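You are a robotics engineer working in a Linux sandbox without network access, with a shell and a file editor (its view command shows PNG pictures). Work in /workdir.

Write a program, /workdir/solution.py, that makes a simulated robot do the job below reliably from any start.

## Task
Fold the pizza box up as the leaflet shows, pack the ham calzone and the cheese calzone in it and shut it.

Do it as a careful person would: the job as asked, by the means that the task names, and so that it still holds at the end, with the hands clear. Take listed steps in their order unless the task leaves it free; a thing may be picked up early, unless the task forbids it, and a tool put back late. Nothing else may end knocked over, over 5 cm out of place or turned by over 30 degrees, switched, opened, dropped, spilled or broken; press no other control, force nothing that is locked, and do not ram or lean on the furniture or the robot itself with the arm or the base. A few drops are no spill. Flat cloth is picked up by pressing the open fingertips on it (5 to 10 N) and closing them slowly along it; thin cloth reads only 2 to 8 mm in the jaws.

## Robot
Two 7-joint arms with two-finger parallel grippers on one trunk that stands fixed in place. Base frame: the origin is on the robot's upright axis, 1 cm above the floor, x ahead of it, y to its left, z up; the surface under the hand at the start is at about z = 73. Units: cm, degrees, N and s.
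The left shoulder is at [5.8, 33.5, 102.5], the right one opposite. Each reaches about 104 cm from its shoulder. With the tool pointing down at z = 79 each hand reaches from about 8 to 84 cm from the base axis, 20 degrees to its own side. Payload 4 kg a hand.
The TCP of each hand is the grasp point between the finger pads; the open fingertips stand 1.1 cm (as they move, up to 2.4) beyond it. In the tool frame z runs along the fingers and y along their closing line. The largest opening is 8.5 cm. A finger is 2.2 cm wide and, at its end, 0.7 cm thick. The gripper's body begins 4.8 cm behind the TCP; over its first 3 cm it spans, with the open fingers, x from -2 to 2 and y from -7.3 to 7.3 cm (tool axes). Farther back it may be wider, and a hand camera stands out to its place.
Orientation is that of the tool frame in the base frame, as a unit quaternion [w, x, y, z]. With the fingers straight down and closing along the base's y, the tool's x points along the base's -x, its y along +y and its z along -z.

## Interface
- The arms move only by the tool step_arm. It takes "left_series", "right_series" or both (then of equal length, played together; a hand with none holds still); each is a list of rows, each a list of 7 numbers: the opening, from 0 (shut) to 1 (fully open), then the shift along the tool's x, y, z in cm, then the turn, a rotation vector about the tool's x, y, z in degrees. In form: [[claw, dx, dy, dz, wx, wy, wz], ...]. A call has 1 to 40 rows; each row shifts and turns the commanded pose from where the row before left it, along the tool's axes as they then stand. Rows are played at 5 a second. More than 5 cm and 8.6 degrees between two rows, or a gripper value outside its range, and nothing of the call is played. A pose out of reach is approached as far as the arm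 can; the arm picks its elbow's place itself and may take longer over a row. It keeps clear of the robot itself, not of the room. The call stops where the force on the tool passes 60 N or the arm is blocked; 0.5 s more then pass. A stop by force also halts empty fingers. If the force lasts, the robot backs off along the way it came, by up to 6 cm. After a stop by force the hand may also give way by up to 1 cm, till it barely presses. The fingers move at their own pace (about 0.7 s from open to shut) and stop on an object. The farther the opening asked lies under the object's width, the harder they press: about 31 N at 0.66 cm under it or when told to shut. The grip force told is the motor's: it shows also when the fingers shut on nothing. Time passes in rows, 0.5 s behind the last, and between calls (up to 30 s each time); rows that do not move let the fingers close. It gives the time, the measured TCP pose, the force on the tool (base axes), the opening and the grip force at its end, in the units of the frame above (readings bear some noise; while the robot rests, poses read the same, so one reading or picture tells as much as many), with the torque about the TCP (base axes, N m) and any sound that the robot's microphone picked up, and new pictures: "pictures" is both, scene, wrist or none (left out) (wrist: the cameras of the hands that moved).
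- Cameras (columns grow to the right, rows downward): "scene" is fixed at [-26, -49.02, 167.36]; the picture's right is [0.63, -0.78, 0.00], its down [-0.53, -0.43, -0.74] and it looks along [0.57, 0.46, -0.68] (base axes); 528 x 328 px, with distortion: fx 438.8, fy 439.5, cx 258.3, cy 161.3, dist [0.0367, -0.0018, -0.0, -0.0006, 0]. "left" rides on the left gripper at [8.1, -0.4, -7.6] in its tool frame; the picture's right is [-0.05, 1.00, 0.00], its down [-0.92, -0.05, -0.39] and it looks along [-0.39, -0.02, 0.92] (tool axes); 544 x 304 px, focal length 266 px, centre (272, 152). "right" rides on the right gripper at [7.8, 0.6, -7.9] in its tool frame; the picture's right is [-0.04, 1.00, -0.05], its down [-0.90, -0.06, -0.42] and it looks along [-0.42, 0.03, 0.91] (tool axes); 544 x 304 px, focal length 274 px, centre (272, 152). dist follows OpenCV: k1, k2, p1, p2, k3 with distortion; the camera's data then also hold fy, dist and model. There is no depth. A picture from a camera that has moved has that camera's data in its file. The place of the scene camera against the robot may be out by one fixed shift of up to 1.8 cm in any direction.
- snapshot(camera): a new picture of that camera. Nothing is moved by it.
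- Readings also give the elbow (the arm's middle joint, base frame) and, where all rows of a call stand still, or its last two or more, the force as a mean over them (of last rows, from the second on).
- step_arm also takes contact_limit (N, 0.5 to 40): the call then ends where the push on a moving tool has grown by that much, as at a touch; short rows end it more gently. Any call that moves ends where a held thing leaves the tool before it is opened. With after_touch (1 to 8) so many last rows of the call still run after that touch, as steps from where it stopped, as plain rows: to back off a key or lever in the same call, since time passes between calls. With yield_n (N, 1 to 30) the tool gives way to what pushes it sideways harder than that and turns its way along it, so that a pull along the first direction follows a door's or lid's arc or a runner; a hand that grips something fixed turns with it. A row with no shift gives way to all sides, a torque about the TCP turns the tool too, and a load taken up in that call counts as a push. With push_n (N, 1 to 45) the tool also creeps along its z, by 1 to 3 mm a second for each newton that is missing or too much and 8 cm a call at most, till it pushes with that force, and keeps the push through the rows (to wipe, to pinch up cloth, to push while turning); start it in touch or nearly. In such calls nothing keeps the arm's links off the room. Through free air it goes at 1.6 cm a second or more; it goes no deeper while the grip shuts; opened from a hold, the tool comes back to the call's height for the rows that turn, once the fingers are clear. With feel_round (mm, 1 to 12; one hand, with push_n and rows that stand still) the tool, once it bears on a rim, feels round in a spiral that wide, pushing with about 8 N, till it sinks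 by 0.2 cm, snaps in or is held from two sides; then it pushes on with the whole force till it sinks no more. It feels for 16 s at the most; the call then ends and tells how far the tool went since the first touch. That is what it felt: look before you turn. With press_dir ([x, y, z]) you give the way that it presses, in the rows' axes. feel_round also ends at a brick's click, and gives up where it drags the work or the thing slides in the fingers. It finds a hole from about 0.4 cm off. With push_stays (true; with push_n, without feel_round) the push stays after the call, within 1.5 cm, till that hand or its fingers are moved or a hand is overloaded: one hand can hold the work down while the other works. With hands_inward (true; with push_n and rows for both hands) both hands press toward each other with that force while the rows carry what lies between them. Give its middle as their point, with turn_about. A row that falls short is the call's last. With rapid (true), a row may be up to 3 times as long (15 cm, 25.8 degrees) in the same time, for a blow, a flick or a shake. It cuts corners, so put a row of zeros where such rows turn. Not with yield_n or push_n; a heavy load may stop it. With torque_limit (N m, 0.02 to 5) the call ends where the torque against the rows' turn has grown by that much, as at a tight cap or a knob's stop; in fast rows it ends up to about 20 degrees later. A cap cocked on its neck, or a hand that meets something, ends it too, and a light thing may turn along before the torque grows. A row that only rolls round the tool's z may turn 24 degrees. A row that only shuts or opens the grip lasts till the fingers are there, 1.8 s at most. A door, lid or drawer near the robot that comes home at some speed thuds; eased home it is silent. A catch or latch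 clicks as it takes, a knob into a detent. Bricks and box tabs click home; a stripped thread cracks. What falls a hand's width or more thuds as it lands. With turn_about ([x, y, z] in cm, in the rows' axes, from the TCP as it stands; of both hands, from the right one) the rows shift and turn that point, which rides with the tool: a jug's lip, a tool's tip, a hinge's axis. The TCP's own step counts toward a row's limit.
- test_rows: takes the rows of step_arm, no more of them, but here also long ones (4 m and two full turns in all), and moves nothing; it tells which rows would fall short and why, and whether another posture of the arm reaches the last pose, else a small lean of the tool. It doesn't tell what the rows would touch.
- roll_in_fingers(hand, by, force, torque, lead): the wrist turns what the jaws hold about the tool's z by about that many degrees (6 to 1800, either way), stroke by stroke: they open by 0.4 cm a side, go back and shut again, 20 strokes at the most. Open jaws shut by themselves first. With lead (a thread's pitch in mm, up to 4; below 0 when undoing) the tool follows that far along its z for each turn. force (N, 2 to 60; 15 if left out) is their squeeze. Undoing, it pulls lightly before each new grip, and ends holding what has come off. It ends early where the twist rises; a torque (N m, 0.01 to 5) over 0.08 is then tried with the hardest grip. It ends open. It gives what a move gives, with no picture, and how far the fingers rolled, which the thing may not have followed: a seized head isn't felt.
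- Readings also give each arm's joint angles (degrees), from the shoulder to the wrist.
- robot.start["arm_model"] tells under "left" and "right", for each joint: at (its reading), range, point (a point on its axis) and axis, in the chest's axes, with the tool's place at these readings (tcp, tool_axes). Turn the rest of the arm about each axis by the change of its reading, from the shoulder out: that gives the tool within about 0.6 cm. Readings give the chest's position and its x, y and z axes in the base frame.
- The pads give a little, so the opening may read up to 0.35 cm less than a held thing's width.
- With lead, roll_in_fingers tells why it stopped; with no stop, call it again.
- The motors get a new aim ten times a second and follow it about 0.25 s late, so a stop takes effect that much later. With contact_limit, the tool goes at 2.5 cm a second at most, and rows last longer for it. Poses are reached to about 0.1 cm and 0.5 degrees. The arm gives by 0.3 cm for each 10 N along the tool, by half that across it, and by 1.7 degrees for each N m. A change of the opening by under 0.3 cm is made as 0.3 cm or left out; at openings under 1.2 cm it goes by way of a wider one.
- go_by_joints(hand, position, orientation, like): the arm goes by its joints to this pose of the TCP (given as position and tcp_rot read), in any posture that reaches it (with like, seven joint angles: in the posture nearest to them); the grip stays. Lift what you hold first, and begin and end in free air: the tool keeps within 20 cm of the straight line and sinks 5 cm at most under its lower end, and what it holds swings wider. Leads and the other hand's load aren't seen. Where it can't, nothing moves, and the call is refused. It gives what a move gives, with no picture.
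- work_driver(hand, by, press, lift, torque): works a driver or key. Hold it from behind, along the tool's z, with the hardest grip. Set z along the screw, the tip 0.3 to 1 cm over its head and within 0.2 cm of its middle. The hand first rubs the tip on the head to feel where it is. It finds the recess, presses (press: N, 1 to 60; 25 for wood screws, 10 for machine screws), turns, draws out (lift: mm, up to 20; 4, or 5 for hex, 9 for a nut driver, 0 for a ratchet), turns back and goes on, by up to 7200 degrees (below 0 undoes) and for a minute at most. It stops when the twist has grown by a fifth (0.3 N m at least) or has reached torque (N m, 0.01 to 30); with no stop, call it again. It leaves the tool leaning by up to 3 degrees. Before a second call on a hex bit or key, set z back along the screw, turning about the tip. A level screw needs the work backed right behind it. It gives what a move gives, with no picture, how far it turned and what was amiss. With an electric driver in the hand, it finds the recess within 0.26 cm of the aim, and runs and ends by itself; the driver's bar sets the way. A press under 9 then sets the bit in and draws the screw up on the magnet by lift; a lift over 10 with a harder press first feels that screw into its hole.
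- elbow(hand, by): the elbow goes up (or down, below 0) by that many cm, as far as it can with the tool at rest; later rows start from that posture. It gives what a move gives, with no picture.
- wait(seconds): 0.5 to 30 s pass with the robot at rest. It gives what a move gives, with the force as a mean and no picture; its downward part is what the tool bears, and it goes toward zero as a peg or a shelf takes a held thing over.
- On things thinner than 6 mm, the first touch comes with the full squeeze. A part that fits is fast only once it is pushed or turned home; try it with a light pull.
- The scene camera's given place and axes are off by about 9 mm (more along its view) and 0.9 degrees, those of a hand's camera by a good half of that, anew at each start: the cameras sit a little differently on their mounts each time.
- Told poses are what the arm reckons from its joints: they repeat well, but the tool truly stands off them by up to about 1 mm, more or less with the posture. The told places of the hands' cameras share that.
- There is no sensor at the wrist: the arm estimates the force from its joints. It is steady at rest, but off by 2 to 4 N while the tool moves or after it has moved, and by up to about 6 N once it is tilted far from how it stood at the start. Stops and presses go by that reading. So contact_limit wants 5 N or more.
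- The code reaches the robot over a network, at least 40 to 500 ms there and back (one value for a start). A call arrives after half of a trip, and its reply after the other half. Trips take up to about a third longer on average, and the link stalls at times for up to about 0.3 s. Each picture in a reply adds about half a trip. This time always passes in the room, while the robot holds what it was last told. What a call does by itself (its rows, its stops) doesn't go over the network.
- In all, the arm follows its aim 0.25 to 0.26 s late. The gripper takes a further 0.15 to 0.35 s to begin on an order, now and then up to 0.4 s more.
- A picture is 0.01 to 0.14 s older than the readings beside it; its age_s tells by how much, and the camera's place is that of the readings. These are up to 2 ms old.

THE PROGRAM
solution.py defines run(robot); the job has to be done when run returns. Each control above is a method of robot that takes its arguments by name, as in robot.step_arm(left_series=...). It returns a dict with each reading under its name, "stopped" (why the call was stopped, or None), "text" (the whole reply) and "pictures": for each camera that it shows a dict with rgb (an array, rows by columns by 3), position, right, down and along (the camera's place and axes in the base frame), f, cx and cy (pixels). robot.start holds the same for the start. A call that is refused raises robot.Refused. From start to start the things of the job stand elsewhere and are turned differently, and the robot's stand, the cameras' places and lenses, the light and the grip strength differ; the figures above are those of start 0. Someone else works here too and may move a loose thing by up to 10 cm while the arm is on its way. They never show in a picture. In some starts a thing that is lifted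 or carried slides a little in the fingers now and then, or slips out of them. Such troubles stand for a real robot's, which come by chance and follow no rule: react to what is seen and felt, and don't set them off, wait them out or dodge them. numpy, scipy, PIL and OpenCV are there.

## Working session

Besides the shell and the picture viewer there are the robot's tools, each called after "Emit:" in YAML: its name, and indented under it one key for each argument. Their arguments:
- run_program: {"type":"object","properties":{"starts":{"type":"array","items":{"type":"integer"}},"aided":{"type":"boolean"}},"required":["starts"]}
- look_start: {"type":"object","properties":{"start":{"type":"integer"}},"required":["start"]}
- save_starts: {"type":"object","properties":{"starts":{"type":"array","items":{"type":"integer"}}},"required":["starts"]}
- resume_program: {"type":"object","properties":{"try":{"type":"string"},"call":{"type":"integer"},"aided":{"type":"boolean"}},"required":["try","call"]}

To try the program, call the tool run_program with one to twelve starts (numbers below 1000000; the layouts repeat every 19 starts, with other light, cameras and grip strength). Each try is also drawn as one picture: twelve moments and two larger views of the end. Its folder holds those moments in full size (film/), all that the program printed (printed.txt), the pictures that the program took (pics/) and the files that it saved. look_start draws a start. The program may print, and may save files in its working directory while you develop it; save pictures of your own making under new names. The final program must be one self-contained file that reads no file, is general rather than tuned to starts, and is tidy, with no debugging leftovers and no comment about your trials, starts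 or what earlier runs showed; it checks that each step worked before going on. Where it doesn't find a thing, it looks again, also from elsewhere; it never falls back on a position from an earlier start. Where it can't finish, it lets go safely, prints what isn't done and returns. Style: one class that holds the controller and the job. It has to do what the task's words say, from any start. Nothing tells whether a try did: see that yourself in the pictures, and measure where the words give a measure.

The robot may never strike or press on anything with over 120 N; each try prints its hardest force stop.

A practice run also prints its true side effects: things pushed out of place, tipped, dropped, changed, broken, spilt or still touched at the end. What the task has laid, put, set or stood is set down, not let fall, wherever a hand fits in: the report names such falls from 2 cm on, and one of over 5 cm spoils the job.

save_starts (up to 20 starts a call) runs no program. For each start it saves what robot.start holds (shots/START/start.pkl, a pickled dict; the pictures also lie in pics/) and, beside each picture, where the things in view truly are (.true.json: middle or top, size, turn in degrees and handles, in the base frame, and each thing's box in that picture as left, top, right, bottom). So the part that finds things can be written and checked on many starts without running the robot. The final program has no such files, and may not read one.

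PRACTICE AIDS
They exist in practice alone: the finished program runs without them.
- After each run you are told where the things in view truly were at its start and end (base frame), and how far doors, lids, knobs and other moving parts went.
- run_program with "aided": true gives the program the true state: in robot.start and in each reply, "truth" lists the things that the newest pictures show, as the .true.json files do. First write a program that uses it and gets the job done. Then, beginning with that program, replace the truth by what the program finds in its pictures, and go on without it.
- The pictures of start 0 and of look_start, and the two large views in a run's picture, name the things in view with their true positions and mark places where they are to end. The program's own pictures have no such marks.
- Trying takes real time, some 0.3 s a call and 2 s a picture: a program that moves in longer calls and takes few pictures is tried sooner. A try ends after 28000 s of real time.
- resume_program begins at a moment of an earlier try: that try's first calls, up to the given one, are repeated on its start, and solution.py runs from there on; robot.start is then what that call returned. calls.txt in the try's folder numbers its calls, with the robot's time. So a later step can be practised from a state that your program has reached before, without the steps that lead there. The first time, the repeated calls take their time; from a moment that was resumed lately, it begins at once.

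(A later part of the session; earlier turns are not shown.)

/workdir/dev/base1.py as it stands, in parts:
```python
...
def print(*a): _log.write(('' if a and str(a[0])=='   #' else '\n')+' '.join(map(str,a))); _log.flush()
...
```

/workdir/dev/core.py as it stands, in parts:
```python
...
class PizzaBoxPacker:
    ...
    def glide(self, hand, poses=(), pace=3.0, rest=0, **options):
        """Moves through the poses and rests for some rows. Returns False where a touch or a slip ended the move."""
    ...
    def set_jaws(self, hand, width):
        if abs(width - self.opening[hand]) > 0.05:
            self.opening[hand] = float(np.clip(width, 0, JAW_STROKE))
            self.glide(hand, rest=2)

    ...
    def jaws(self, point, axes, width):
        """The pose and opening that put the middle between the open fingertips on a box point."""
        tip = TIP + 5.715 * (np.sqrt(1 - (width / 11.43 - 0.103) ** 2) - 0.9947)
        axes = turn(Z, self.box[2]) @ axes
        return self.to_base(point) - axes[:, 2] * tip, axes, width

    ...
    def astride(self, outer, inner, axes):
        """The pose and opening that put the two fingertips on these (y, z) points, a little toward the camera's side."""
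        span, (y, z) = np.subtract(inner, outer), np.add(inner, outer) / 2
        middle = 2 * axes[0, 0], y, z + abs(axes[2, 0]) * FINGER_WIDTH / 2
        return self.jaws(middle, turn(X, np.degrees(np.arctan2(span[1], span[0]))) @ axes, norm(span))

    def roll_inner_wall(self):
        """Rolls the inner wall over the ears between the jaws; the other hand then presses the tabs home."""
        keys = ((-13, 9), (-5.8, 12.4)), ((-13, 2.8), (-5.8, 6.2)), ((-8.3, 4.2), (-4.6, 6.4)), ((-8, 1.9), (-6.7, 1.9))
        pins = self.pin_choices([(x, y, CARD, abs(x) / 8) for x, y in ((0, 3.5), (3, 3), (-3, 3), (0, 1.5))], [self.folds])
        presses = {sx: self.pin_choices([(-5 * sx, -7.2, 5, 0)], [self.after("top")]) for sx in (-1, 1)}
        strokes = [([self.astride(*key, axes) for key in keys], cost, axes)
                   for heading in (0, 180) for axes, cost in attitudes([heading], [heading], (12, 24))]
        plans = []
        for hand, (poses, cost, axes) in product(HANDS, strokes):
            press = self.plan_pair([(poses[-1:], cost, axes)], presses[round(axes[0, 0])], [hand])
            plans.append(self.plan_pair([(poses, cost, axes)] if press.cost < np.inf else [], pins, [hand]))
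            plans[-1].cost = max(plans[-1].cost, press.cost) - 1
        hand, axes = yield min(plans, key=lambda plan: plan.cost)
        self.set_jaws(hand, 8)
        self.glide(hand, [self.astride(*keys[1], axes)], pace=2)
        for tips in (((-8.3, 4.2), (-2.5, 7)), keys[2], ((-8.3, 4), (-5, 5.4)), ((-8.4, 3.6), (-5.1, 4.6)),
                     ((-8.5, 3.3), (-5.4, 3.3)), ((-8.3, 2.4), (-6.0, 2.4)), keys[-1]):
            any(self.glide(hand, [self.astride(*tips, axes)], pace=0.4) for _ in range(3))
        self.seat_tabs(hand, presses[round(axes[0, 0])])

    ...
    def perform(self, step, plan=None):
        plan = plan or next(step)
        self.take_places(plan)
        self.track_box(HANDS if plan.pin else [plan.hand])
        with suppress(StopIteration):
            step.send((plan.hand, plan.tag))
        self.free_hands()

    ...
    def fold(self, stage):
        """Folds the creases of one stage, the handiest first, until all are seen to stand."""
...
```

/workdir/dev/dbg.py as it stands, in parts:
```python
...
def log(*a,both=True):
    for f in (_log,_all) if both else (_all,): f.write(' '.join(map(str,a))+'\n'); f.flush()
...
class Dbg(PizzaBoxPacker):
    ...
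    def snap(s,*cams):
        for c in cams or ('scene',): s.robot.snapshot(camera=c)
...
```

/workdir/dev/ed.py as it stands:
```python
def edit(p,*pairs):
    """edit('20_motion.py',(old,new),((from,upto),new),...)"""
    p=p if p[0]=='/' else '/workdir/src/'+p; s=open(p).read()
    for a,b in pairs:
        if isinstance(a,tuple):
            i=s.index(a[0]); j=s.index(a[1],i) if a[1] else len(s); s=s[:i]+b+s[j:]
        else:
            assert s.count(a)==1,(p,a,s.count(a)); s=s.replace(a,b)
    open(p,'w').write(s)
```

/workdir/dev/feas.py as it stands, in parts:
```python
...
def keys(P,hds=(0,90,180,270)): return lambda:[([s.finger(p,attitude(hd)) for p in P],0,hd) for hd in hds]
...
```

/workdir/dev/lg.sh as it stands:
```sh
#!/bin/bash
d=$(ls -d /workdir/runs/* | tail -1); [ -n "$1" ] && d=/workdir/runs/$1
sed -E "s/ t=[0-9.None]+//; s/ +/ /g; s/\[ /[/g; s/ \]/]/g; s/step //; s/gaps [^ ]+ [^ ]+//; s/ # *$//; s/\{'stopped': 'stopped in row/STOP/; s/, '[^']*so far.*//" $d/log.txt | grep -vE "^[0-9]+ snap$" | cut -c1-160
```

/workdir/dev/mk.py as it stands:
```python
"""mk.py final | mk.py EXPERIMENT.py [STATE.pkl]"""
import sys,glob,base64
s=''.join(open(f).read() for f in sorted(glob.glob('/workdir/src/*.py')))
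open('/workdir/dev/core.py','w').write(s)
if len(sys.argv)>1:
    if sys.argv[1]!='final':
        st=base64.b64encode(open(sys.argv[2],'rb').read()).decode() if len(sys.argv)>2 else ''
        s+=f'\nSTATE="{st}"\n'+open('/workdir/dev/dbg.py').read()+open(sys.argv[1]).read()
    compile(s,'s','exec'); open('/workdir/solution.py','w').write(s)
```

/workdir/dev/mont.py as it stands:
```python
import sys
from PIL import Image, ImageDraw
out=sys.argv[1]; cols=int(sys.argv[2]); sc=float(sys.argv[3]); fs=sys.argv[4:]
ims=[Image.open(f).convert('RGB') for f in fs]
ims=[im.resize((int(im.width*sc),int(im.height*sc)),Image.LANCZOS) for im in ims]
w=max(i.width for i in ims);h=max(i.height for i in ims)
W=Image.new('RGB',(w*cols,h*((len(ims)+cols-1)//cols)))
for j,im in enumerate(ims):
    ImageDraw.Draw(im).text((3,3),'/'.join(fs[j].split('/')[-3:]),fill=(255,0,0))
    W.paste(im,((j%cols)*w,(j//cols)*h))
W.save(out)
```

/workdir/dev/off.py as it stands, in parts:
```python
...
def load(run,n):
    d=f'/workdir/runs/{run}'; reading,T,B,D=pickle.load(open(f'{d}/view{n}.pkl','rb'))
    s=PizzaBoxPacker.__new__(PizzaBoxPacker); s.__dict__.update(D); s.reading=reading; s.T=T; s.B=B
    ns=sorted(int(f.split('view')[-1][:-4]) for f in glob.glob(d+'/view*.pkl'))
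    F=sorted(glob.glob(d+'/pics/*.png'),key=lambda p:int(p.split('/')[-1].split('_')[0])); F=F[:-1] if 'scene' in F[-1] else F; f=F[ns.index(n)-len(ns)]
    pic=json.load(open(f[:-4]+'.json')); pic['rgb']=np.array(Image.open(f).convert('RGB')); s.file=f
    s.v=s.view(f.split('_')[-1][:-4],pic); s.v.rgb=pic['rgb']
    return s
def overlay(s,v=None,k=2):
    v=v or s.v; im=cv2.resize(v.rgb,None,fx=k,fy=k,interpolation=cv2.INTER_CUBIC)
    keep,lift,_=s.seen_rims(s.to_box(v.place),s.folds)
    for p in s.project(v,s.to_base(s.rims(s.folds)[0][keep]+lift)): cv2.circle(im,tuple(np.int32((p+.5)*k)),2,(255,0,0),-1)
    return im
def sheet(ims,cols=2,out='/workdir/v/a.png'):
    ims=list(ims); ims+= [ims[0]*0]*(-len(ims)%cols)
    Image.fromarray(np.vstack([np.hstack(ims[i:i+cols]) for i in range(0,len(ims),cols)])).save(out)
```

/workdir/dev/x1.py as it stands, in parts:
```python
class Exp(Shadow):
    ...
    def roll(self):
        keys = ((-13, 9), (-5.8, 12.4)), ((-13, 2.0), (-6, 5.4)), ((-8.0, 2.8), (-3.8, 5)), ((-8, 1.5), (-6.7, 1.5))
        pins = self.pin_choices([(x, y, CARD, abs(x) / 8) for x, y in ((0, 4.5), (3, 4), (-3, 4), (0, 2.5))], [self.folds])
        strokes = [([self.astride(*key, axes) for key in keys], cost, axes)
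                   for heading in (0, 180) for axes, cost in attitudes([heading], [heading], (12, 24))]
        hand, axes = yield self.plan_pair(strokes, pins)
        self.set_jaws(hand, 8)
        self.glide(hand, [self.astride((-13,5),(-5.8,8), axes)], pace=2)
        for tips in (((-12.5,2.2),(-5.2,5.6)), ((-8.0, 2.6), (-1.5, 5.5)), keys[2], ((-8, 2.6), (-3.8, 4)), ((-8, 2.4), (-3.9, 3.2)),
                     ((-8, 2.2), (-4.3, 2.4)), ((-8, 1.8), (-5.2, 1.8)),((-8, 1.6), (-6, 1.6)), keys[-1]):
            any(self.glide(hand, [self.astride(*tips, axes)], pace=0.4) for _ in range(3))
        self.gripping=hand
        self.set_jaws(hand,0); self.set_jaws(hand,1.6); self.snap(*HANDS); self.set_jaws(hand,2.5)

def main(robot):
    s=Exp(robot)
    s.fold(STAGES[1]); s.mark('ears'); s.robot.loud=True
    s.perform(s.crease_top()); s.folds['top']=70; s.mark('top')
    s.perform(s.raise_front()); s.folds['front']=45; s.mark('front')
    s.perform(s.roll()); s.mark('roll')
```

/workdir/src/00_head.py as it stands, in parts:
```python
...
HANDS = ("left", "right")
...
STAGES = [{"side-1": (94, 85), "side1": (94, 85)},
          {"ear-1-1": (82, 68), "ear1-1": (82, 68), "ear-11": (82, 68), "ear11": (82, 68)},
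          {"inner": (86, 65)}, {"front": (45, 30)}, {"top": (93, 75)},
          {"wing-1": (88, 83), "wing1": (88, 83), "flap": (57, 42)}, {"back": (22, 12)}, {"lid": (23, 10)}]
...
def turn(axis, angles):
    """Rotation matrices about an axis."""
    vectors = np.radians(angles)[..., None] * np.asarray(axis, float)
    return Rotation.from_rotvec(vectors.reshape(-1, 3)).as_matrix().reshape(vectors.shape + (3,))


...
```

```bash
cd /workdir && dev/lg.sh | grep -E "#|==|!!|lean| w[0-9]|Error"
```

```text
83 turn_ear 1 -1 r c1.5 lean 0 14
97 turn_ear -1 1 l c0.6 lean 0 14
110 turn_ear -1 -1 l c1.2 lean 0 14
124 turn_ear 1 1 l c2.4 lean 0 26
141 turn_ear 1 -1 r c0.7 lean 0 14
154 turn_ear 1 1 l c2.1 lean 0 26
== ears call 171 box[50.6 11.4 -59.4] LS=88 RS=88 LFE=84 RFE=88 LBE=83 RBE=89
171 crease_top r c2.1 lean 0 26
183 r[-0. -17.5 1.9] F[-1 -13 2] # WT=11 IW=11 
184 r[0. -17.1 2.6] F[0 -14 2] # WT=18 IW=15 
185 r[-0. -16. 4.] F[1 -6 1] # FW=2 WT=37 
186 r[-0. -18.4 0.7] F[0 0 0] # FW=0 WT=15 IW=1 
187 r[-0. -13.4 3.9] F[0 -2 0] # FW=7 WT=70 IW=12 
188 r[-0. -9.6 1.2] F[1 -6 5] # LFE=106 RFE=106 FW=-0 WT=158 IW=10 
189 r[-0. -15.7 7.] F[0 0 -1] # LFE=84 RFE=88 WT=87 IW=2 
== top call 191 box[50.5 11.5 -59.3] LS=88 RS=88 LFE=84 RFE=88 LBE=83 RBE=89 WT=87 IW=2
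191 raise_panel front r c2.9 lean 0 26
202 r[-0.1 -13. 0.1] F[3 -17 7] # WT=97 
203 r[-0.1 -13. 0.1] F[2 -19 8] # WT=99 piz[50.6 11.5 73.7 -59. 0.] 
204 r[-0.1 -12.2 2.4] F[1 -18 7] # FW=32 
205 r[-0. -13.6 1.7] F[1 -1 -2] # FW=12 WT=88 
208 r[-0.1 -12.9 0.1] F[1 -21 7] # WT=100 
209 r[-0. -10.4 3.] F[1 -4 2] # LFE=87 FW=67 WT=88 
210 r[-0. -13.6 2.4] F[0 0 -1] # LFE=84 FW=31 
211 r[0. -9.3 3.6] F[1 -3 0] # LFE=91 FW=81 WT=85 
212 r[-0. -11. 7.2] F[0 1 -1] # LFE=84 FW=43 
== front call 214 box[50.5 11.4 -59.4] LS=86 RS=88 LFE=84 RFE=88 LBE=83 RBE=89 FW=43 WT=85 IW=1
214 roll r c1.9 lean 0 14
224 r[-1.9 -9.6 10.8] F[1 0 0] w8.03 g0
225 r[-2. -9.5 6.5] F[0 1 -1] w7.72 g0
226 r[-2.1 -8.9 3.9] F[1 0 -2] w8.03 g0
227 r[-2.1 -5. 4.2] F[0 -4 0] w7.28 g2 # LS=86 LFE=88 FW=78 
228 r[-2.1 -6.5 3.5] F[0 -7 -1] w5.15 g15 # LS=89 FW=66 WT=100 
229 r[-2.1 -6.3 3.2] F[1 -5 -1] w5.07 g20 # LFE=100 RFE=101 FW=70 WT=97 IW=11 
230 r[-2.1 -6. 3.] F[0 -4 0] w5.04 g32 # LS=92 RS=92 LFE=113 RFE=115 FW=76 WT=91 IW=18 
231 r[-2. -6.1 2.7] F[-1 -1 3] w4.24 g26 # LFE=89 RFE=109 FW=83 WT=10 IW=108 
232 r[-2. -6.1 2.7] F[1 1 6] w4.21 g32 # WT=5 IW=114 
233 r[-2. -6.1 2.7] F[0 9 6] w4.21 g32
234 r[-2. -6.3 2.6] F[0 11 7] w4.21 g32 # RFE=105 
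235 r[-2. -6.3 2.6] F[0 11 7] w4.21 g32
236 r[-2. -6.3 2.6] F[0 2 -1] w4.21 g32
239 r[-2. -6.3 2.6] F[0 2 -1] w4.21 g32
241 r[-2. -6.3 2.8] F[0 0 0] w5.15 g0 # RFE=88 FW=51 WT=31 IW=68 piz[52.1 12.3 73.7 -60. 1.] 
242 r[-2.1 -6.5 8.4] F[0 1 -2] w5.15 g0 # FW=46 
== roll call 244 box[50.6 11.5 -59.6] LS=92 RS=92 LFE=88 RFE=88 LBE=83 RBE=89 FW=46 WT=31 IW=68
```

```bash
cd /workdir && grep inspect runs/061_start29/log.txt; cd dev && python3 - <<'E'
from ed import edit
edit('/workdir/dev/x1.py',(('        keys = ((-13, 9)','        pins ='),'''        keys = ((-13, 9), (-5.8, 12.4)), ((-12.5, 2.2), (-5.3, 5.8)), ((-7.7, 3.2), (-3.8, 6)), ((-8, 1.5), (-6.7, 1.5))
'''),
(('        self.glide(hand, [self.astride((-13,5)','            any('),'''        self.glide(hand, [self.astride(*keys[1], axes)], pace=2)
        for tips in (((-7.7, 3.2), (-1.5, 6.6)), keys[2], ((-7.7, 3), (-3.8, 4.6)), ((-7.8, 2.7), (-3.8, 3.8)), ((-7.8, 2.4), (-3.9, 3.0)),
                     ((-7.9, 2.1), (-4.3, 2.2)), ((-8, 1.7), (-5.2, 1.7)),((-8, 1.5), (-6, 1.5)), keys[-1]):
'''),
(('    s.fold(STAGES[1])','    s.perform(s.roll'),'    s.robot.loud=True\n'))
E
cd .. && python3 dev/mk.py dev/x1.py runs/061_start29/state214.pkl
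```

```text
  inspect 141 0.85 err[ 0.   0.1 -0.5] LS=102/88 LFE=80/84 RFE=36/85 LBE=80/83 RBE=45/84
  inspect 171 0.68 err[ 0.   0.1 -0.3] LS=101/88 LFE=80/84 RFE=69/88 LBE=80/83 RBE=95/89
```

Emit:
resume_program:
  try: "061_start29"
  call: 214
  aided: true

```text
start 29: the program ran to its end; ended at 508 s after 33 calls; force stops 0; side effects: none; picture: runs/062_start29/film.png
truly, at the start (base frame, cm): pizza box middle [50.1, 11.2, 73.7], turned -59.0 degrees; ham calzone middle [65.9, -8.0, 75.9], turned -34.0 degrees; pizza box inside top [50.3, 11.3, 73.8], turned -59.0 degrees; cheese calzone middle [74.9, -9.8, 75.9], turned 115.0 degrees; pizza box right front ear middle [46.6, -2.4, 73.7], turned to -0.0 degrees (shut 90.0, open 0.0); pizza box left back ear middle [53.4, 24.7, 73.7], turned to 0.0 degrees (shut 90.0, open 0.0); pizza box left side middle [45.0, 19.6, 73.7], turned to 0.0 degrees (shut 90.0, open 0.0); baking board middle [70.3, -9.8, 74.1], turned -98.0 degrees; pizza box right side middle [55.2, 2.8, 73.7], turned to 0.0 degrees (shut 90.0, open 0.0); pizza box left lid wing middle [62.2, 28.8, 73.7], turned to 0.0 degrees (shut 90.0, open 0.0); pizza box back wall middle [58.5, 16.3, 73.7], turned to -0.0 degrees (shut 90.0, open 0.0); pizza box left front ear middle [36.5, 14.4, 73.7], turned to -0.0 degrees (shut 90.0, open 0.0); pizza box inner wall middle [37.5, 3.6, 73.7], turned to -0.0 degrees (shut 90.0, open 0.0); pizza box wall top middle [39.6, 4.8, 73.7], turned to -0.0 degrees (shut 90.0, open 0.0); pizza box front wall middle [41.7, 6.1, 73.7], turned to -0.0 degrees (shut 90.0, open 0.0); pizza box lid middle [66.5, 21.1, 73.7], turned to 0.0 degrees (shut 90.0, open 0.0)
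truly, at the end (base frame, cm): pizza box middle [51.1, 11.7, 73.7], turned -59.0 degrees; ham calzone middle [65.9, -8.0, 75.9], turned -34.0 degrees; pizza box inside top [51.3, 11.8, 73.8], turned -59.0 degrees; cheese calzone middle [74.9, -9.8, 75.9], turned 115.0 degrees; pizza box inner wall middle [44.5, 7.8, 78.1], turned to 31.0 degrees (shut 90.0, open 0.0); pizza box wall top middle [42.5, 6.6, 77.3], turned to 83.2 degrees (shut 90.0, open 0.0); pizza box left front ear middle [42.2, 12.2, 75.8], turned to 87.8 degrees (shut 90.0, open 0.0); pizza box front wall middle [43.4, 7.2, 75.4], turned to 52.1 degrees (shut 90.0, open 0.0); pizza box left back ear middle [55.1, 20.1, 75.8], turned to 82.7 degrees (shut 90.0, open 0.0); pizza box right back ear middle [60.1, 11.0, 75.8], turned to 88.8 degrees (shut 90.0, open 0.0); pizza box right front ear middle [47.2, 3.7, 75.8], turned to 88.1 degrees (shut 90.0, open 0.0); pizza box left side middle [47.3, 18.3, 75.8], turned to 90.8 degrees (shut 90.0, open 0.0); pizza box right side middle [55.0, 5.2, 75.8], turned to 90.6 degrees (shut 90.0, open 0.0); pizza box back wall middle [59.6, 16.7, 73.7], turned to 0.1 degrees (shut 90.0, open 0.0); pizza box lid middle [67.6, 21.4, 73.7], turned to -0.1 degrees (shut 90.0, open 0.0); pizza box left lid wing middle [63.4, 29.2, 73.7], turned to 0.0 degrees (shut 90.0, open 0.0)
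truly, parts that move: pizza box right front ear turns from 90 (shut) to 0 (open) degrees: -0 at the start, -44.1 to 157.4 on the way, 88.1 at the end; pizza box left back ear turns from 90 (shut) to 0 (open) degrees: 0 at the start, -43.3 to 153.1 on the way, 82.7 at the end; pizza box left side turns from 90 (shut) to 0 (open) degrees: 0 at the start, 0 to 94.2 on the way, 90.8 at the end; pizza box right side turns from 90 (shut) to 0 (open) degrees: 0 at the start, 0 to 95.5 on the way, 90.6 at the end; pizza box left lid wing turns from 90 (shut) to 0 (open) degrees: 0 at the start, 0 to 0 on the way, 0 at the end; pizza box back wall turns from 90 (shut) to 0 (open) degrees: -0 at the start, -0 to 0.1 on the way, 0.1 at the end; pizza box left front ear turns from 90 (shut) to 0 (open) degrees: -0 at the start, -43.3 to 154.4 on the way, 87.8 at the end; pizza box inner wall turns from 90 (shut) to 0 (open) degrees: -0 at the start, -0 to 61 on the way, 31 at the end
```

```bash
cd /workdir && dev/lg.sh | grep -E "#|==|!!|lean| w[0-9]|Error"
```

```text
215 roll r c2.8 lean 12 26
225 r[-2. -9.8 10.9] F[1 1 -2] w8.03 g0
226 r[-2. -8.9 4.3] F[1 -1 -2] w8.03 g0
227 r[-2. -4.9 5.2] F[1 -4 1] w7.28 g2 # LFE=94 RFE=92 FW=87 WT=83 
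228 r[-2. -5.9 4.8] F[1 -4 0] w4.84 g2 # LFE=97 RFE=96 FW=91 
229 r[-1.9 -5.9 4.1] F[1 -5 2] w4.29 g2 # LS=88 WT=85 
230 r[-2. -5.9 3.5] F[1 -2 0] w4.24 g1 # LS=91 RS=90 LFE=90 RFE=90 WT=97 IW=2 STOP 2 (right hand): the held thing left the tool; the commanded pose is now the'}
231 r[-2. -5.9 3.5] F[1 -1 0] w4.24 g1 # STOP 1 (right hand): the held thing left the tool; the commanded pose is now the'}
232 r[-2. -5.9 3.6] F[1 -3 2] w4.24 g1
233 r[-2. -5.9 3.1] F[1 -2 3] w4.08 g4 # WT=99 IW=12 
234 r[-2. -6.1 2.7] F[0 -3 5] w3.59 g2 # IW=24 
235 r[-2. -6.5 2.4] F[0 -2 5] w2.81 g3 # IW=39 
236 r[-2. -6.9 2.] F[1 0 4] w2.08 g4 # IW=56 
237 r[-2. -7. 2.1] F[1 2 2] w1.95 g28 # FW=88 IW=60 
238 r[-2. -7. 2.1] F[1 2 2] w1.95 g27 # WT=97 
239 r[-2. -7. 2.1] F[0 2 3] w1.95 g11
242 r[-2. -7. 2.2] F[1 1 1] w2.47 g1 # IW=52 
244 r[-2.1 -7. 2.1] F[0 0 0] w3.41 g1 # IW=46 
245 r[-2.1 -6.7 8.4] F[0 0 -2] w3.41 g0 # LFE=88 FW=52 WT=83 IW=31 piz[51.1 11.7 73.7 -59. 0.] 
== roll call 247 box[50.8 11.5 -59.7] LS=91 RS=91 LFE=88 RFE=88 LBE=83 RBE=89 FW=52 WT=83 IW=31
```

```bash
cd /workdir && cd dev && python3 - <<'E'
from ed import edit
edit('/workdir/dev/x1.py',
(('        for tips in (((-7.7, 3.2)','            any('),'''        for tips in (((-7.8, 3.2), (-1.5, 6.6)), ((-7.8, 3.2), (-3.8, 6)), ((-7.8, 2.7), (-3.7, 3.8)), 
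                     ((-7.9, 2.1), (-4.1, 2.2)), ((-8, 1.4), (-4.7, 1.4)),((-8, 0.9), (-5.3, 0.9)), ((-8, 1.4), (-5.8, 1.45)), ((-8, 1.6), (-6.3, 1.65)), ((-8,1.7),(-6.75,1.7))):
'''),('self.set_jaws(hand,0); self.set_jaws(hand,1.6); self.snap(*HANDS); self.set_jaws(hand,2.5)','self.set_jaws(hand,0); self.set_jaws(hand,1.3); self.set_jaws(hand,0); self.set_jaws(hand,1.6)'))
E
cd .. && python3 dev/mk.py dev/x1.py runs/061_start29/state214.pkl
```

```text
(no output)
```

Emit:
resume_program:
  try: "061_start29"
  call: 214
  aided: true

```text
start 29: the program ran to its end; ended at 509 s after 31 calls; force stops 0; side effects: none; picture: runs/063_start29/film.png
truly, at the start (base frame, cm): pizza box middle [50.1, 11.2, 73.7], turned -59.0 degrees; ham calzone middle [65.9, -8.0, 75.9], turned -34.0 degrees; pizza box inside top [50.3, 11.3, 73.8], turned -59.0 degrees; cheese calzone middle [74.9, -9.8, 75.9], turned 115.0 degrees; pizza box right front ear middle [46.6, -2.4, 73.7], turned to -0.0 degrees (shut 90.0, open 0.0); pizza box left back ear middle [53.4, 24.7, 73.7], turned to 0.0 degrees (shut 90.0, open 0.0); pizza box left side middle [45.0, 19.6, 73.7], turned to 0.0 degrees (shut 90.0, open 0.0); baking board middle [70.3, -9.8, 74.1], turned -98.0 degrees; pizza box right side middle [55.2, 2.8, 73.7], turned to 0.0 degrees (shut 90.0, open 0.0); pizza box left lid wing middle [62.2, 28.8, 73.7], turned to 0.0 degrees (shut 90.0, open 0.0); pizza box back wall middle [58.5, 16.3, 73.7], turned to -0.0 degrees (shut 90.0, open 0.0); pizza box left front ear middle [36.5, 14.4, 73.7], turned to -0.0 degrees (shut 90.0, open 0.0); pizza box inner wall middle [37.5, 3.6, 73.7], turned to -0.0 degrees (shut 90.0, open 0.0); pizza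 box wall top middle [39.6, 4.8, 73.7], turned to -0.0 degrees (shut 90.0, open 0.0); pizza box front wall middle [41.7, 6.1, 73.7], turned to -0.0 degrees (shut 90.0, open 0.0); pizza box lid middle [66.5, 21.1, 73.7], turned to 0.0 degrees (shut 90.0, open 0.0)
truly, at the end (base frame, cm): pizza box middle [50.5, 11.4, 73.7], turned -59.0 degrees; ham calzone middle [65.9, -8.0, 75.9], turned -34.0 degrees; pizza box inside top [50.7, 11.5, 73.8], turned -59.0 degrees; cheese calzone middle [74.9, -9.8, 75.9], turned 115.0 degrees; pizza box inner wall middle [43.9, 7.4, 78.0], turned to 35.4 degrees (shut 90.0, open 0.0); pizza box wall top middle [41.9, 6.2, 77.3], turned to 80.1 degrees (shut 90.0, open 0.0); pizza box left front ear middle [41.6, 11.8, 75.8], turned to 87.4 degrees (shut 90.0, open 0.0); pizza box front wall middle [42.8, 6.7, 75.4], turned to 51.9 degrees (shut 90.0, open 0.0); pizza box left back ear middle [54.4, 19.8, 75.8], turned to 82.8 degrees (shut 90.0, open 0.0); pizza box right back ear middle [59.5, 10.7, 75.8], turned to 88.8 degrees (shut 90.0, open 0.0); pizza box right front ear middle [46.7, 3.3, 75.8], turned to 88.0 degrees (shut 90.0, open 0.0); pizza box back wall middle [59.0, 16.5, 73.7], turned to 0.0 degrees (shut 90.0, open 0.0); pizza box left side middle [46.6, 17.9, 75.8], turned to 90.3 degrees (shut 90.0, open 0.0); pizza box right side middle [54.5, 4.8, 75.8], turned to 90.3 degrees (shut 90.0, open 0.0); pizza box lid middle [66.9, 21.3, 73.7], turned to -0.1 degrees (shut 90.0, open 0.0); pizza box left lid wing middle [62.6, 29.0, 73.7], turned to 0.0 degrees (shut 90.0, open 0.0)
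truly, parts that move: pizza box right front ear turns from 90 (shut) to 0 (open) degrees: -0 at the start, -0 to 91.5 on the way, 88 at the end; pizza box left back ear turns from 90 (shut) to 0 (open) degrees: 0 at the start, 0 to 82.9 on the way, 82.8 at the end; pizza box left side turns from 90 (shut) to 0 (open) degrees: 0 at the start, 0 to 90.3 on the way, 90.3 at the end; pizza box right side turns from 90 (shut) to 0 (open) degrees: 0 at the start, 0 to 90.3 on the way, 90.3 at the end; pizza box left lid wing turns from 90 (shut) to 0 (open) degrees: 0 at the start, 0 to 0 on the way, 0 at the end; pizza box back wall turns from 90 (shut) to 0 (open) degrees: -0 at the start, -0 to -0 on the way, 0 at the end; pizza box left front ear turns from 90 (shut) to 0 (open) degrees: -0 at the start, -0 to 94.9 on the way, 87.4 at the end; pizza box inner wall turns from 90 (shut) to 0 (open) degrees: -0 at the start, -0 to 68.7 on the way, 35.4 at the end
```

```bash
cd /workdir && dev/lg.sh | grep -E "#|==|!!|lean| w[0-9]|Error"
```

```text
215 roll r c2.8 lean 12 26
225 r[-1.9 -9.7 10.9] F[1 0 -1] w8.03 g0
226 r[-2. -9. 4.2] F[1 0 -1] w8.03 g0
227 r[-2. -4.8 5.2] F[-1 -4 0] w7.2 g2 # LFE=95 RFE=92 FW=87 WT=82 
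228 r[-2. -5.9 4.9] F[1 -2 -2] w4.91 g1 # LS=88 LFE=91 RFE=90 FW=89 
229 r[-2. -5.8 3.6] F[1 -4 2] w4.29 g1 # LS=90 RS=90 WT=96 IW=2 
230 r[-2. -5.9 2.8] F[0 0 -1] w3.77 g3 # FW=91 WT=99 IW=21 STOP 3 (right hand): the held thing left the tool; the commanded pose is now the'}
231 r[-2. -6. 2.7] F[0 -2 5] w3.72 g1 # IW=24 
232 r[-2. -6.2 1.8] F[-1 1 2] w3.28 g0 # IW=40 
233 r[-2. -6.5 1.3] F[0 2 2] w2.76 g2 # IW=52 
234 r[-2. -6.7 1.4] F[-2 4 -3] w2.31 g5 # IW=58 
235 r[-1.9 -6.9 1.6] F[-1 5 -4] w2.13 g15 # FW=88 WT=97 IW=61 
236 r[-1.8 -6.9 1.6] F[1 8 -7] w2.13 g33
237 r[-1.8 -7. 1.6] F[1 7 -7] w2.08 g32 # WT=95 IW=63 
238 r[-1.9 -7. 1.6] F[1 0 -2] w2.03 g30 # WT=93 IW=67 
239 r[-1.9 -7. 1.6] F[1 0 -2] w2.03 g29
240 r[-1.9 -7. 1.6] F[2 -2 -2] w2.0 g14
241 l[-0.2 3.2 1.8] F[2 -3 -4] # IW=69 
242 r[-1.9 -6.9 1.7] F[0 0 0] w2.91 g1 # WT=97 IW=52 
243 r[-1.7 -6.6 7.7] F[0 0 -1] w2.89 g0 # LFE=87 RFE=88 FW=52 WT=80 IW=35 
== roll call 245 box[50.7 11.5 -59.6] LS=90 RS=90 LFE=87 RFE=88 LBE=83 RBE=89 FW=52 WT=80 IW=35
```

```bash
cd /workdir && cd dev && python3 - <<'E'
from ed import edit
edit('/workdir/dev/x1.py',
(('((-8, 1.4), (-4.7, 1.4))','            any('),'''((-8.3, 2), (-4.7, 1.4)),((-8.5, 1.8), (-5.3, 0.95)), ((-8.3, 1.5), (-5.8, 1.05)), ((-8.1, 1.25), (-6.2, 1.15)), ((-8,1.1),(-6.6,1.25)), ((-7.9,1.1),(-7,1.1))):
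'''))
E
cd .. && python3 dev/mk.py dev/x1.py runs/061_start29/state214.pkl
```

```text
(no output)
```

Emit:
resume_program:
  try: "061_start29"
  call: 214
  aided: true

```text
start 29: the program ran to its end; ended at 508 s after 31 calls; force stops 0; side effects: none; picture: runs/064_start29/film.png
truly, at the start (base frame, cm): pizza box middle [50.1, 11.2, 73.7], turned -59.0 degrees; ham calzone middle [65.9, -8.0, 75.9], turned -34.0 degrees; pizza box inside top [50.3, 11.3, 73.8], turned -59.0 degrees; cheese calzone middle [74.9, -9.8, 75.9], turned 115.0 degrees; pizza box right front ear middle [46.6, -2.4, 73.7], turned to -0.0 degrees (shut 90.0, open 0.0); pizza box left back ear middle [53.4, 24.7, 73.7], turned to 0.0 degrees (shut 90.0, open 0.0); pizza box left side middle [45.0, 19.6, 73.7], turned to 0.0 degrees (shut 90.0, open 0.0); baking board middle [70.3, -9.8, 74.1], turned -98.0 degrees; pizza box right side middle [55.2, 2.8, 73.7], turned to 0.0 degrees (shut 90.0, open 0.0); pizza box left lid wing middle [62.2, 28.8, 73.7], turned to 0.0 degrees (shut 90.0, open 0.0); pizza box back wall middle [58.5, 16.3, 73.7], turned to -0.0 degrees (shut 90.0, open 0.0); pizza box left front ear middle [36.5, 14.4, 73.7], turned to -0.0 degrees (shut 90.0, open 0.0); pizza box inner wall middle [37.5, 3.6, 73.7], turned to -0.0 degrees (shut 90.0, open 0.0); pizza box wall top middle [39.6, 4.8, 73.7], turned to -0.0 degrees (shut 90.0, open 0.0); pizza box front wall middle [41.7, 6.1, 73.7], turned to -0.0 degrees (shut 90.0, open 0.0); pizza box lid middle [66.5, 21.1, 73.7], turned to 0.0 degrees (shut 90.0, open 0.0)
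truly, at the end (base frame, cm): pizza box middle [50.6, 11.5, 73.7], turned -60.0 degrees; ham calzone middle [65.9, -8.0, 75.9], turned -34.0 degrees; pizza box inside top [50.8, 11.6, 73.8], turned -60.0 degrees; cheese calzone middle [74.9, -9.8, 75.9], turned 115.0 degrees; pizza box inner wall middle [43.9, 7.6, 78.0], turned to 34.6 degrees (shut 90.0, open 0.0); pizza box wall top middle [41.9, 6.4, 77.3], turned to 80.7 degrees (shut 90.0, open 0.0); pizza box left front ear middle [41.7, 12.0, 75.8], turned to 87.3 degrees (shut 90.0, open 0.0); pizza box front wall middle [42.9, 7.0, 75.4], turned to 52.0 degrees (shut 90.0, open 0.0); pizza box left back ear middle [54.6, 19.9, 75.8], turned to 82.8 degrees (shut 90.0, open 0.0); pizza box right back ear middle [59.6, 10.8, 75.8], turned to 88.8 degrees (shut 90.0, open 0.0); pizza box right front ear middle [46.7, 3.5, 75.8], turned to 88.0 degrees (shut 90.0, open 0.0); pizza box back wall middle [59.1, 16.5, 73.7], turned to 0.0 degrees (shut 90.0, open 0.0); pizza box left side middle [46.8, 18.1, 75.8], turned to 90.2 degrees (shut 90.0, open 0.0); pizza box right side middle [54.5, 4.9, 75.8], turned to 90.1 degrees (shut 90.0, open 0.0); pizza box lid middle [67.1, 21.2, 73.7], turned to -0.0 degrees (shut 90.0, open 0.0); pizza box left lid wing middle [62.9, 29.0, 73.7], turned to 0.0 degrees (shut 90.0, open 0.0)
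truly, parts that move: pizza box right front ear turns from 90 (shut) to 0 (open) degrees: -0 at the start, -0 to 92.9 on the way, 88 at the end; pizza box left back ear turns from 90 (shut) to 0 (open) degrees: 0 at the start, 0 to 82.9 on the way, 82.8 at the end; pizza box left side turns from 90 (shut) to 0 (open) degrees: 0 at the start, 0 to 90.2 on the way, 90.2 at the end; pizza box right side turns from 90 (shut) to 0 (open) degrees: 0 at the start, 0 to 90.1 on the way, 90.1 at the end; pizza box left lid wing turns from 90 (shut) to 0 (open) degrees: 0 at the start, 0 to 0 on the way, 0 at the end; pizza box back wall turns from 90 (shut) to 0 (open) degrees: -0 at the start, -0 to -0 on the way, 0 at the end; pizza box left front ear turns from 90 (shut) to 0 (open) degrees: -0 at the start, -0 to 95.5 on the way, 87.3 at the end; pizza box inner wall turns from 90 (shut) to 0 (open) degrees: -0 at the start, -0 to 66.8 on the way, 34.6 at the end
```

```bash
cd /workdir && dev/lg.sh | grep -E "#|==|!!|lean| w[0-9]|Error" | tail -n +6
```

```text
229 r[-2. -5.8 3.8] F[1 -4 4] w4.24 g3 # RS=90 FW=91 WT=94 IW=2 
230 r[-2. -6. 3.] F[1 -5 8] w3.77 g2 # LS=90 LFE=90 WT=99 IW=19 
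231 r[-2. -6.3 2.5] F[-1 -2 5] w3.72 g2 # IW=34 
232 r[-2. -6.7 2.2] F[0 -2 6] w3.33 g3 # IW=47 
233 r[-2. -6.9 2.] F[1 -3 5] w2.65 g6 # IW=56 
234 r[-1.9 -6.8 1.5] F[0 5 -2] w2.39 g16 # WT=97 IW=58 
235 r[-1.9 -6.9 1.6] F[0 5 -1] w2.08 g24 # FW=88 IW=61 
236 r[-1.9 -6.9 1.7] F[0 3 1] w2.08 g34
237 r[-1.9 -7. 1.7] F[0 3 1] w2.08 g34
238 r[-1.9 -7. 1.7] F[0 0 -2] w2.03 g32 # WT=94 IW=66 
239 r[-1.9 -7. 1.7] F[1 -1 -2] w2.0 g32
240 r[-1.9 -7. 1.7] F[2 -3 -1] w2.0 g14
241 l[-0.1 3.1 1.8] F[1 -3 -5] # piz[50.8 11.5 73.7 -59. 0.] 
242 r[-1.9 -6.8 1.8] F[0 0 0] w2.91 g0 # WT=97 IW=52 
243 r[-1.8 -6.5 8.4] F[1 -1 -1] w2.89 g0 # LFE=87 RFE=88 FW=52 WT=81 IW=35 piz[50.6 11.5 73.7 -60. 0.] 
== roll call 245 box[50.7 11.5 -59.7] LS=90 RS=90 LFE=87 RFE=88 LBE=83 RBE=89 FW=52 WT=81 IW=35
```

```bash
cd /workdir && f=$(ls runs/062_start29/pics/*.png | sort -V | tail -2); python3 dev/mont.py v/a.png 1 2 $f
```

```text
(no output)
```

View /workdir/v/a.png

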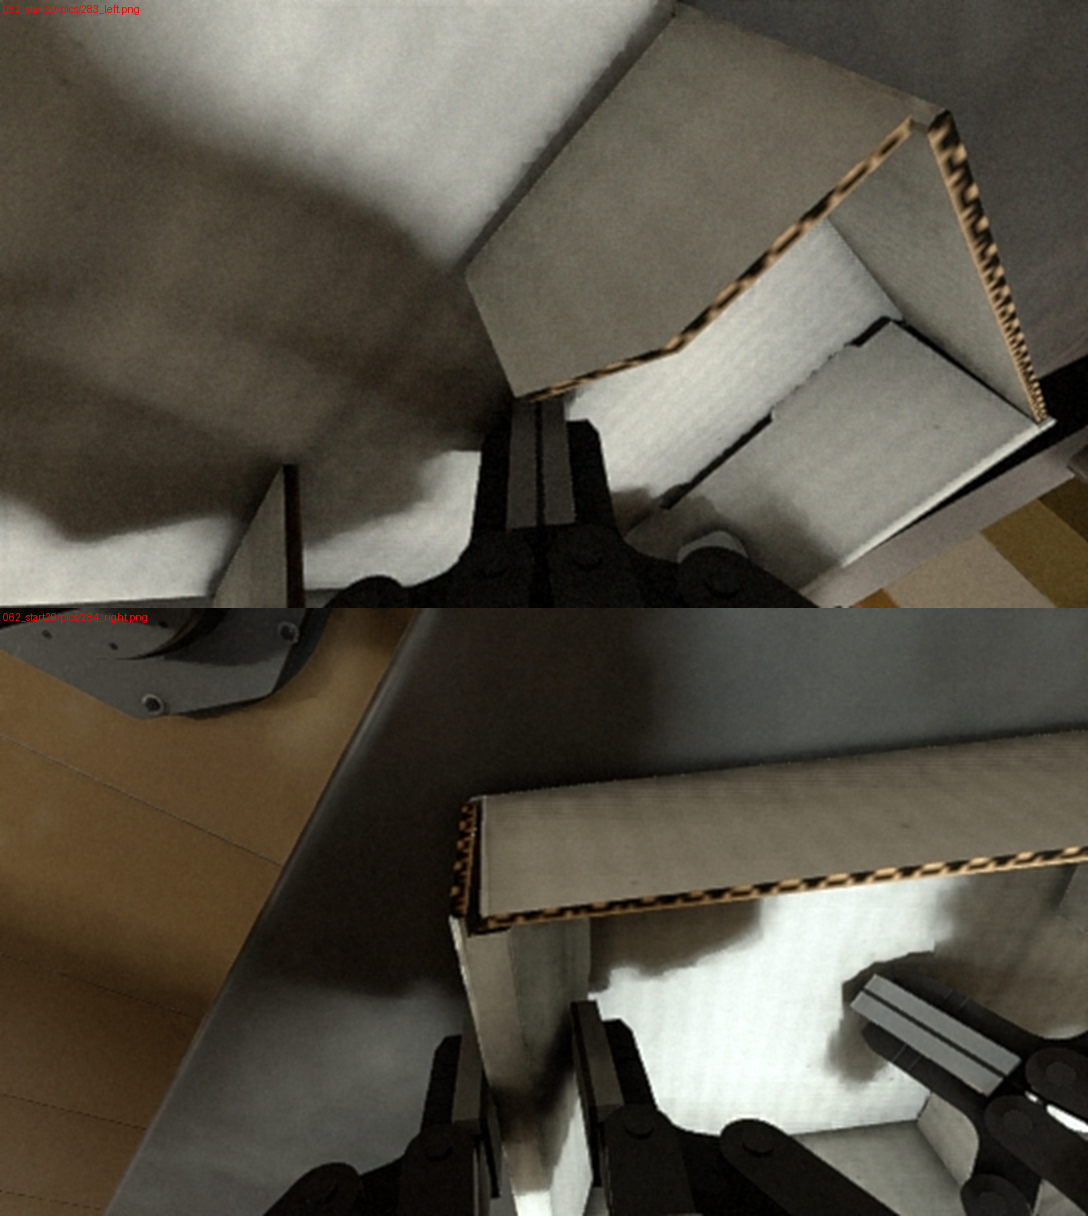

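```bash
cd /workdir
cd dev && python3 - <<'E'
from ed import edit
edit('/workdir/dev/x1.py',
(('((-8.3, 2), (-4.7, 1.4))','            any('),'''((-8, 1.3), (-4.7, 1.3)),((-8, 0.7), (-5.4, 0.7))):
'''),
(('        self.set_jaws(hand,0);','\ndef main'),'''        self.set_jaws(hand,0)
        for k in range(6):
            for tilt in (-8,10):
                w=self.reading[hand+'_width']
                self.glide(hand,[self.jaws((2*axes[0,0],-7.8+w/2+min(tilt,0)*0.03,0.9+abs(axes[2,0])*1.1),turn(X,tilt)@axes,w)[:2]],pace=0.3,rest=1)
            if self.reading[hand+'_width']<1.25: break
        self.glide(hand,[self.jaws((2*axes[0,0],-7.3,0.9+abs(axes[2,0])*1.1),axes,1)[:2]],pace=0.3,rest=1)
        self.set_jaws(hand,1.3); self.set_jaws(hand,0)
'''))
E
cd .. && python3 dev/mk.py dev/x1.py runs/061_start29/state214.pkl
```

```text
(no output)
```

Emit:
resume_program:
  try: "061_start29"
  call: 214
  aided: true

```text
start 29: the program ran to its end; ended at 530 s after 41 calls; force stops 0; side effects: none; picture: runs/065_start29/film.png
truly, at the start (base frame, cm): pizza box middle [50.1, 11.2, 73.7], turned -59.0 degrees; ham calzone middle [65.9, -8.0, 75.9], turned -34.0 degrees; pizza box inside top [50.3, 11.3, 73.8], turned -59.0 degrees; cheese calzone middle [74.9, -9.8, 75.9], turned 115.0 degrees; pizza box right front ear middle [46.6, -2.4, 73.7], turned to -0.0 degrees (shut 90.0, open 0.0); pizza box left back ear middle [53.4, 24.7, 73.7], turned to 0.0 degrees (shut 90.0, open 0.0); pizza box left side middle [45.0, 19.6, 73.7], turned to 0.0 degrees (shut 90.0, open 0.0); baking board middle [70.3, -9.8, 74.1], turned -98.0 degrees; pizza box right side middle [55.2, 2.8, 73.7], turned to 0.0 degrees (shut 90.0, open 0.0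); pizza box left lid wing middle [62.2, 28.8, 73.7], turned to 0.0 degrees (shut 90.0, open 0.0); pizza box back wall middle [58.5, 16.3, 73.7], turned to -0.0 degrees (shut 90.0, open 0.0); pizza box left front ear middle [36.5, 14.4, 73.7], turned to -0.0 degrees (shut 90.0, open 0.0); pizza box inner wall middle [37.5, 3.6, 73.7], turned to -0.0 degrees (shut 90.0, open 0.0); pizza box wall top middle [39.6, 4.8, 73.7], turned to -0.0 degrees (shut 90.0, open 0.0); pizza box front wall middle [41.7, 6.1, 73.7], turned to -0.0 degrees (shut 90.0, open 0.0); pizza box lid middle [66.5, 21.1, 73.7], turned to 0.0 degrees (shut 90.0, open 0.0)
truly, at the end (base frame, cm): pizza box middle [50.9, 11.5, 73.7], turned -60.0 degrees; ham calzone middle [65.9, -8.0, 75.9], turned -34.0 degrees; pizza box inside top [51.1, 11.6, 73.8], turned -60.0 degrees; cheese calzone middle [74.9, -9.8, 75.9], turned 115.0 degrees; pizza box wall top middle [44.6, 7.8, 78.0], turned to 94.8 degrees (shut 90.0, open 0.0); pizza box left front ear middle [42.1, 12.1, 75.8], turned to 89.6 degrees (shut 90.0, open 0.0); pizza box front wall middle [44.3, 7.6, 75.8], turned to 89.4 degrees (shut 90.0, open 0.0); pizza box inner wall middle [44.9, 8.0, 75.8], turned to 84.3 degrees (shut 90.0, open 0.0); pizza box left back ear middle [54.8, 19.9, 75.8], turned to 82.8 degrees (shut 90.0, open 0.0); pizza box right back ear middle [59.9, 10.8, 75.8], turned to 88.9 degrees (shut 90.0, open 0.0); pizza box right front ear middle [47.1, 3.6, 75.8], turned to 89.6 degrees (shut 90.0, open 0.0); pizza box left side middle [47.0, 18.1, 75.8], turned to 90.3 degrees (shut 90.0, open 0.0); pizza box back wall middle [59.4, 16.5, 73.7], turned to -0.0 degrees (shut 90.0, open 0.0); pizza box right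 side middle [54.8, 4.9, 75.8], turned to 90.3 degrees (shut 90.0, open 0.0); pizza box lid middle [67.4, 21.2, 73.7], turned to 0.0 degrees (shut 90.0, open 0.0); pizza box left lid wing middle [63.2, 29.0, 73.7], turned to 0.0 degrees (shut 90.0, open 0.0)
truly, parts that move: pizza box right front ear turns from 90 (shut) to 0 (open) degrees: -0 at the start, -0 to 92.9 on the way, 89.6 at the end; pizza box left back ear turns from 90 (shut) to 0 (open) degrees: 0 at the start, 0 to 82.9 on the way, 82.8 at the end; pizza box left side turns from 90 (shut) to 0 (open) degrees: 0 at the start, 0 to 90.4 on the way, 90.3 at the end; pizza box right side turns from 90 (shut) to 0 (open) degrees: 0 at the start, 0 to 90.4 on the way, 90.3 at the end; pizza box left lid wing turns from 90 (shut) to 0 (open) degrees: 0 at the start, 0 to 0 on the way, 0 at the end; pizza box back wall turns from 90 (shut) to 0 (open) degrees: -0 at the start, -0 to 0.3 on the way, -0 at the end; pizza box left front ear turns from 90 (shut) to 0 (open) degrees: -0 at the start, -0 to 96.1 on the way, 89.6 at the end; pizza box inner wall turns from 90 (shut) to 0 (open) degrees: -0 at the start, -0 to 106.9 on the way, 84.3 at the end
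```

```bash
cd /workdir && dev/lg.sh | grep -E "#|==|!!|lean| w[0-9]|Error" | tail -n +8
```

```text
231 r[-2. -6.2 1.8] F[0 -1 -1] w3.43 g3 # LFE=90 IW=39 STOP 3 (right hand): the held thing left the tool; the commanded pose is now the'}
232 r[-2. -6.3 1.7] F[0 1 3] w3.35 g2
233 r[-2. -6.6 1.2] F[0 2 -1] w2.68 g2 # IW=53 STOP 2 (right hand): the held thing left the tool; the commanded pose is now the'}
234 r[-2. -6.6 1.2] F[1 0 3] w2.68 g2
235 r[-2. -6.9 1.1] F[1 -5 3] w2.24 g29 # FW=89 WT=91 IW=69 
236 r[-2. -6.9 1.3] F[1 -7 3] w2.39 g34 # LFE=93 RFE=93 FW=91 WT=85 IW=75 
237 r[-2. -7.2 1.3] F[2 -10 6] w1.43 g32 # LFE=90 RFE=90 FW=89 WT=73 IW=98 
238 r[-2. -7.6 1.3] F[1 -6 4] w1.27 g34 # FW=91 IW=107 
239 r[-2. -7.2 1.2] F[-1 4 0] w1.35 g33 # IW=105 
240 r[-2. -7.5 1.1] F[1 -8 2] w1.25 g34 # WT=87 IW=94 {'heard': 'click, click'}
241 r[-2.1 -7.2 1.1] F[-2 3 0] w1.35 g33
242 r[-2. -7.5 1.] F[0 -8 0] w1.27 g33 # WT=89 IW=91 
243 r[-2.1 -7.2 1.] F[-1 2 -1] w1.35 g33
244 r[-2. -7.5 1.] F[0 -9 1] w1.27 g34 # WT=91 IW=89 
245 r[-2. -7.2 1.] F[-2 2 -3] w1.35 g33
246 r[-2. -7.5 1.] F[-1 -9 -2] w1.27 g34 # piz[50.8 11.5 73.7 -60. 0.] 
247 r[-2. -7.1 1.] F[-2 3 -2] w1.35 g32 # IW=87 
248 r[-2. -7.3 1.] F[-1 -3 -4] w0.91 g32 # WT=94 
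249 r[-2. -7.2 1.1] F[1 0 -1] w1.33 g0 # IW=85 
250 r[-2. -7.3 1.1] F[1 -3 -1] w0.91 g34
252 r[-2. -7.2 1.1] F[0 0 -2] w2.52 g0
254 r[-1.9 -7.1 8.] F[1 0 -2] w2.52 g0
== roll call 255 box[50.8 11.5 -59.7] LS=90 RS=90 LFE=90 RFE=90 LBE=83 RBE=89 FW=89 WT=95 IW=84
```

```bash
cd /workdir
cd dev && python3 - <<'E'
from off import *
ims=[]
for run,n in (('061_start29',141),('058_start30',0),('058_start23',0),('058_start25',0)):
    if not n:
        print(run,[l.strip()[:110] for l in open(f'/workdir/runs/{run}/log.txt') if 'inspect ' in l and 'err' in l][:7]); continue
    s=load(run,n); ims+=[cv2.resize(s.v.rgb[50:250,170:370],None,fx=3,fy=3,interpolation=cv2.INTER_CUBIC),overlay(s,k=3)[150:750,510:1110]]
sheet(ims)
E
```

```text
058_start30 ['inspect 48 0.95 err[-0.  -0.  -0.2] LS=81/80 RS=0/0', 'inspect 62 0.94 err[-0.1 -0.  -0.2]', 'inspect 90 0.95 err[ 0.1  0.  -0. ] LS=81/80 RS=79/78', 'inspect 143 0.82 err[-0.  -0.1 -0.2] LFE=81/78 RFE=82/-4 LBE=84/83 RBE=84/83', 'inspect 168 0.83 err[ 0.  -0.1 -0.2] RFE=82/-4 IW=0/0', 'inspect 197 0.83 err[ 0.1 -0.1 -0.3] RFE=82/-4 IW=81/86', 'inspect 221 0.70 err[ 0.3 -0.2  0.4] RFE=82/-4 FW=52/0 IW=79/68']
058_start23 ['inspect 68 0.93 err[-0.   0.   0.6] LS=81/80 RS=38/0 RBE=-11/0', 'inspect 87 0.92 err[ 0.  -0.   0.4] LS=69/69 RS=36/0 RBE=-10/0', 'inspect 103 0.94 err[-0.  -0.   0.6] LS=69/69 RS=42/0 RBE=-10/0', 'inspect 109 0.93 err[ 0.  -0.   0.6] LS=69/69 RS=37/0 RBE=-9/0']
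058_start25 ['inspect 65 0.92 err[-0.1 -0.   0.2] LS=80/80 RS=80/80', 'inspect 120 0.91 err[-0.1 -0.   0.3] LFE=83/81 RFE=82/82 LBE=83/83 RBE=85/85', 'inspect 141 0.92 err[-0.1 -0.   0.4] IW=86/86', 'inspect 160 0.96 err[-0.1  0.  -0.2] FW=45/44', 'inspect 197 0.88 err[0.  0.4 0.4] WT=14/93', 'inspect 232 0.85 err[-0.  0. -0.] WT=93/90', 'inspect 315 0.87 err[-0.1 -0.1  0. ] LW=88/89 RW=85/85']
```

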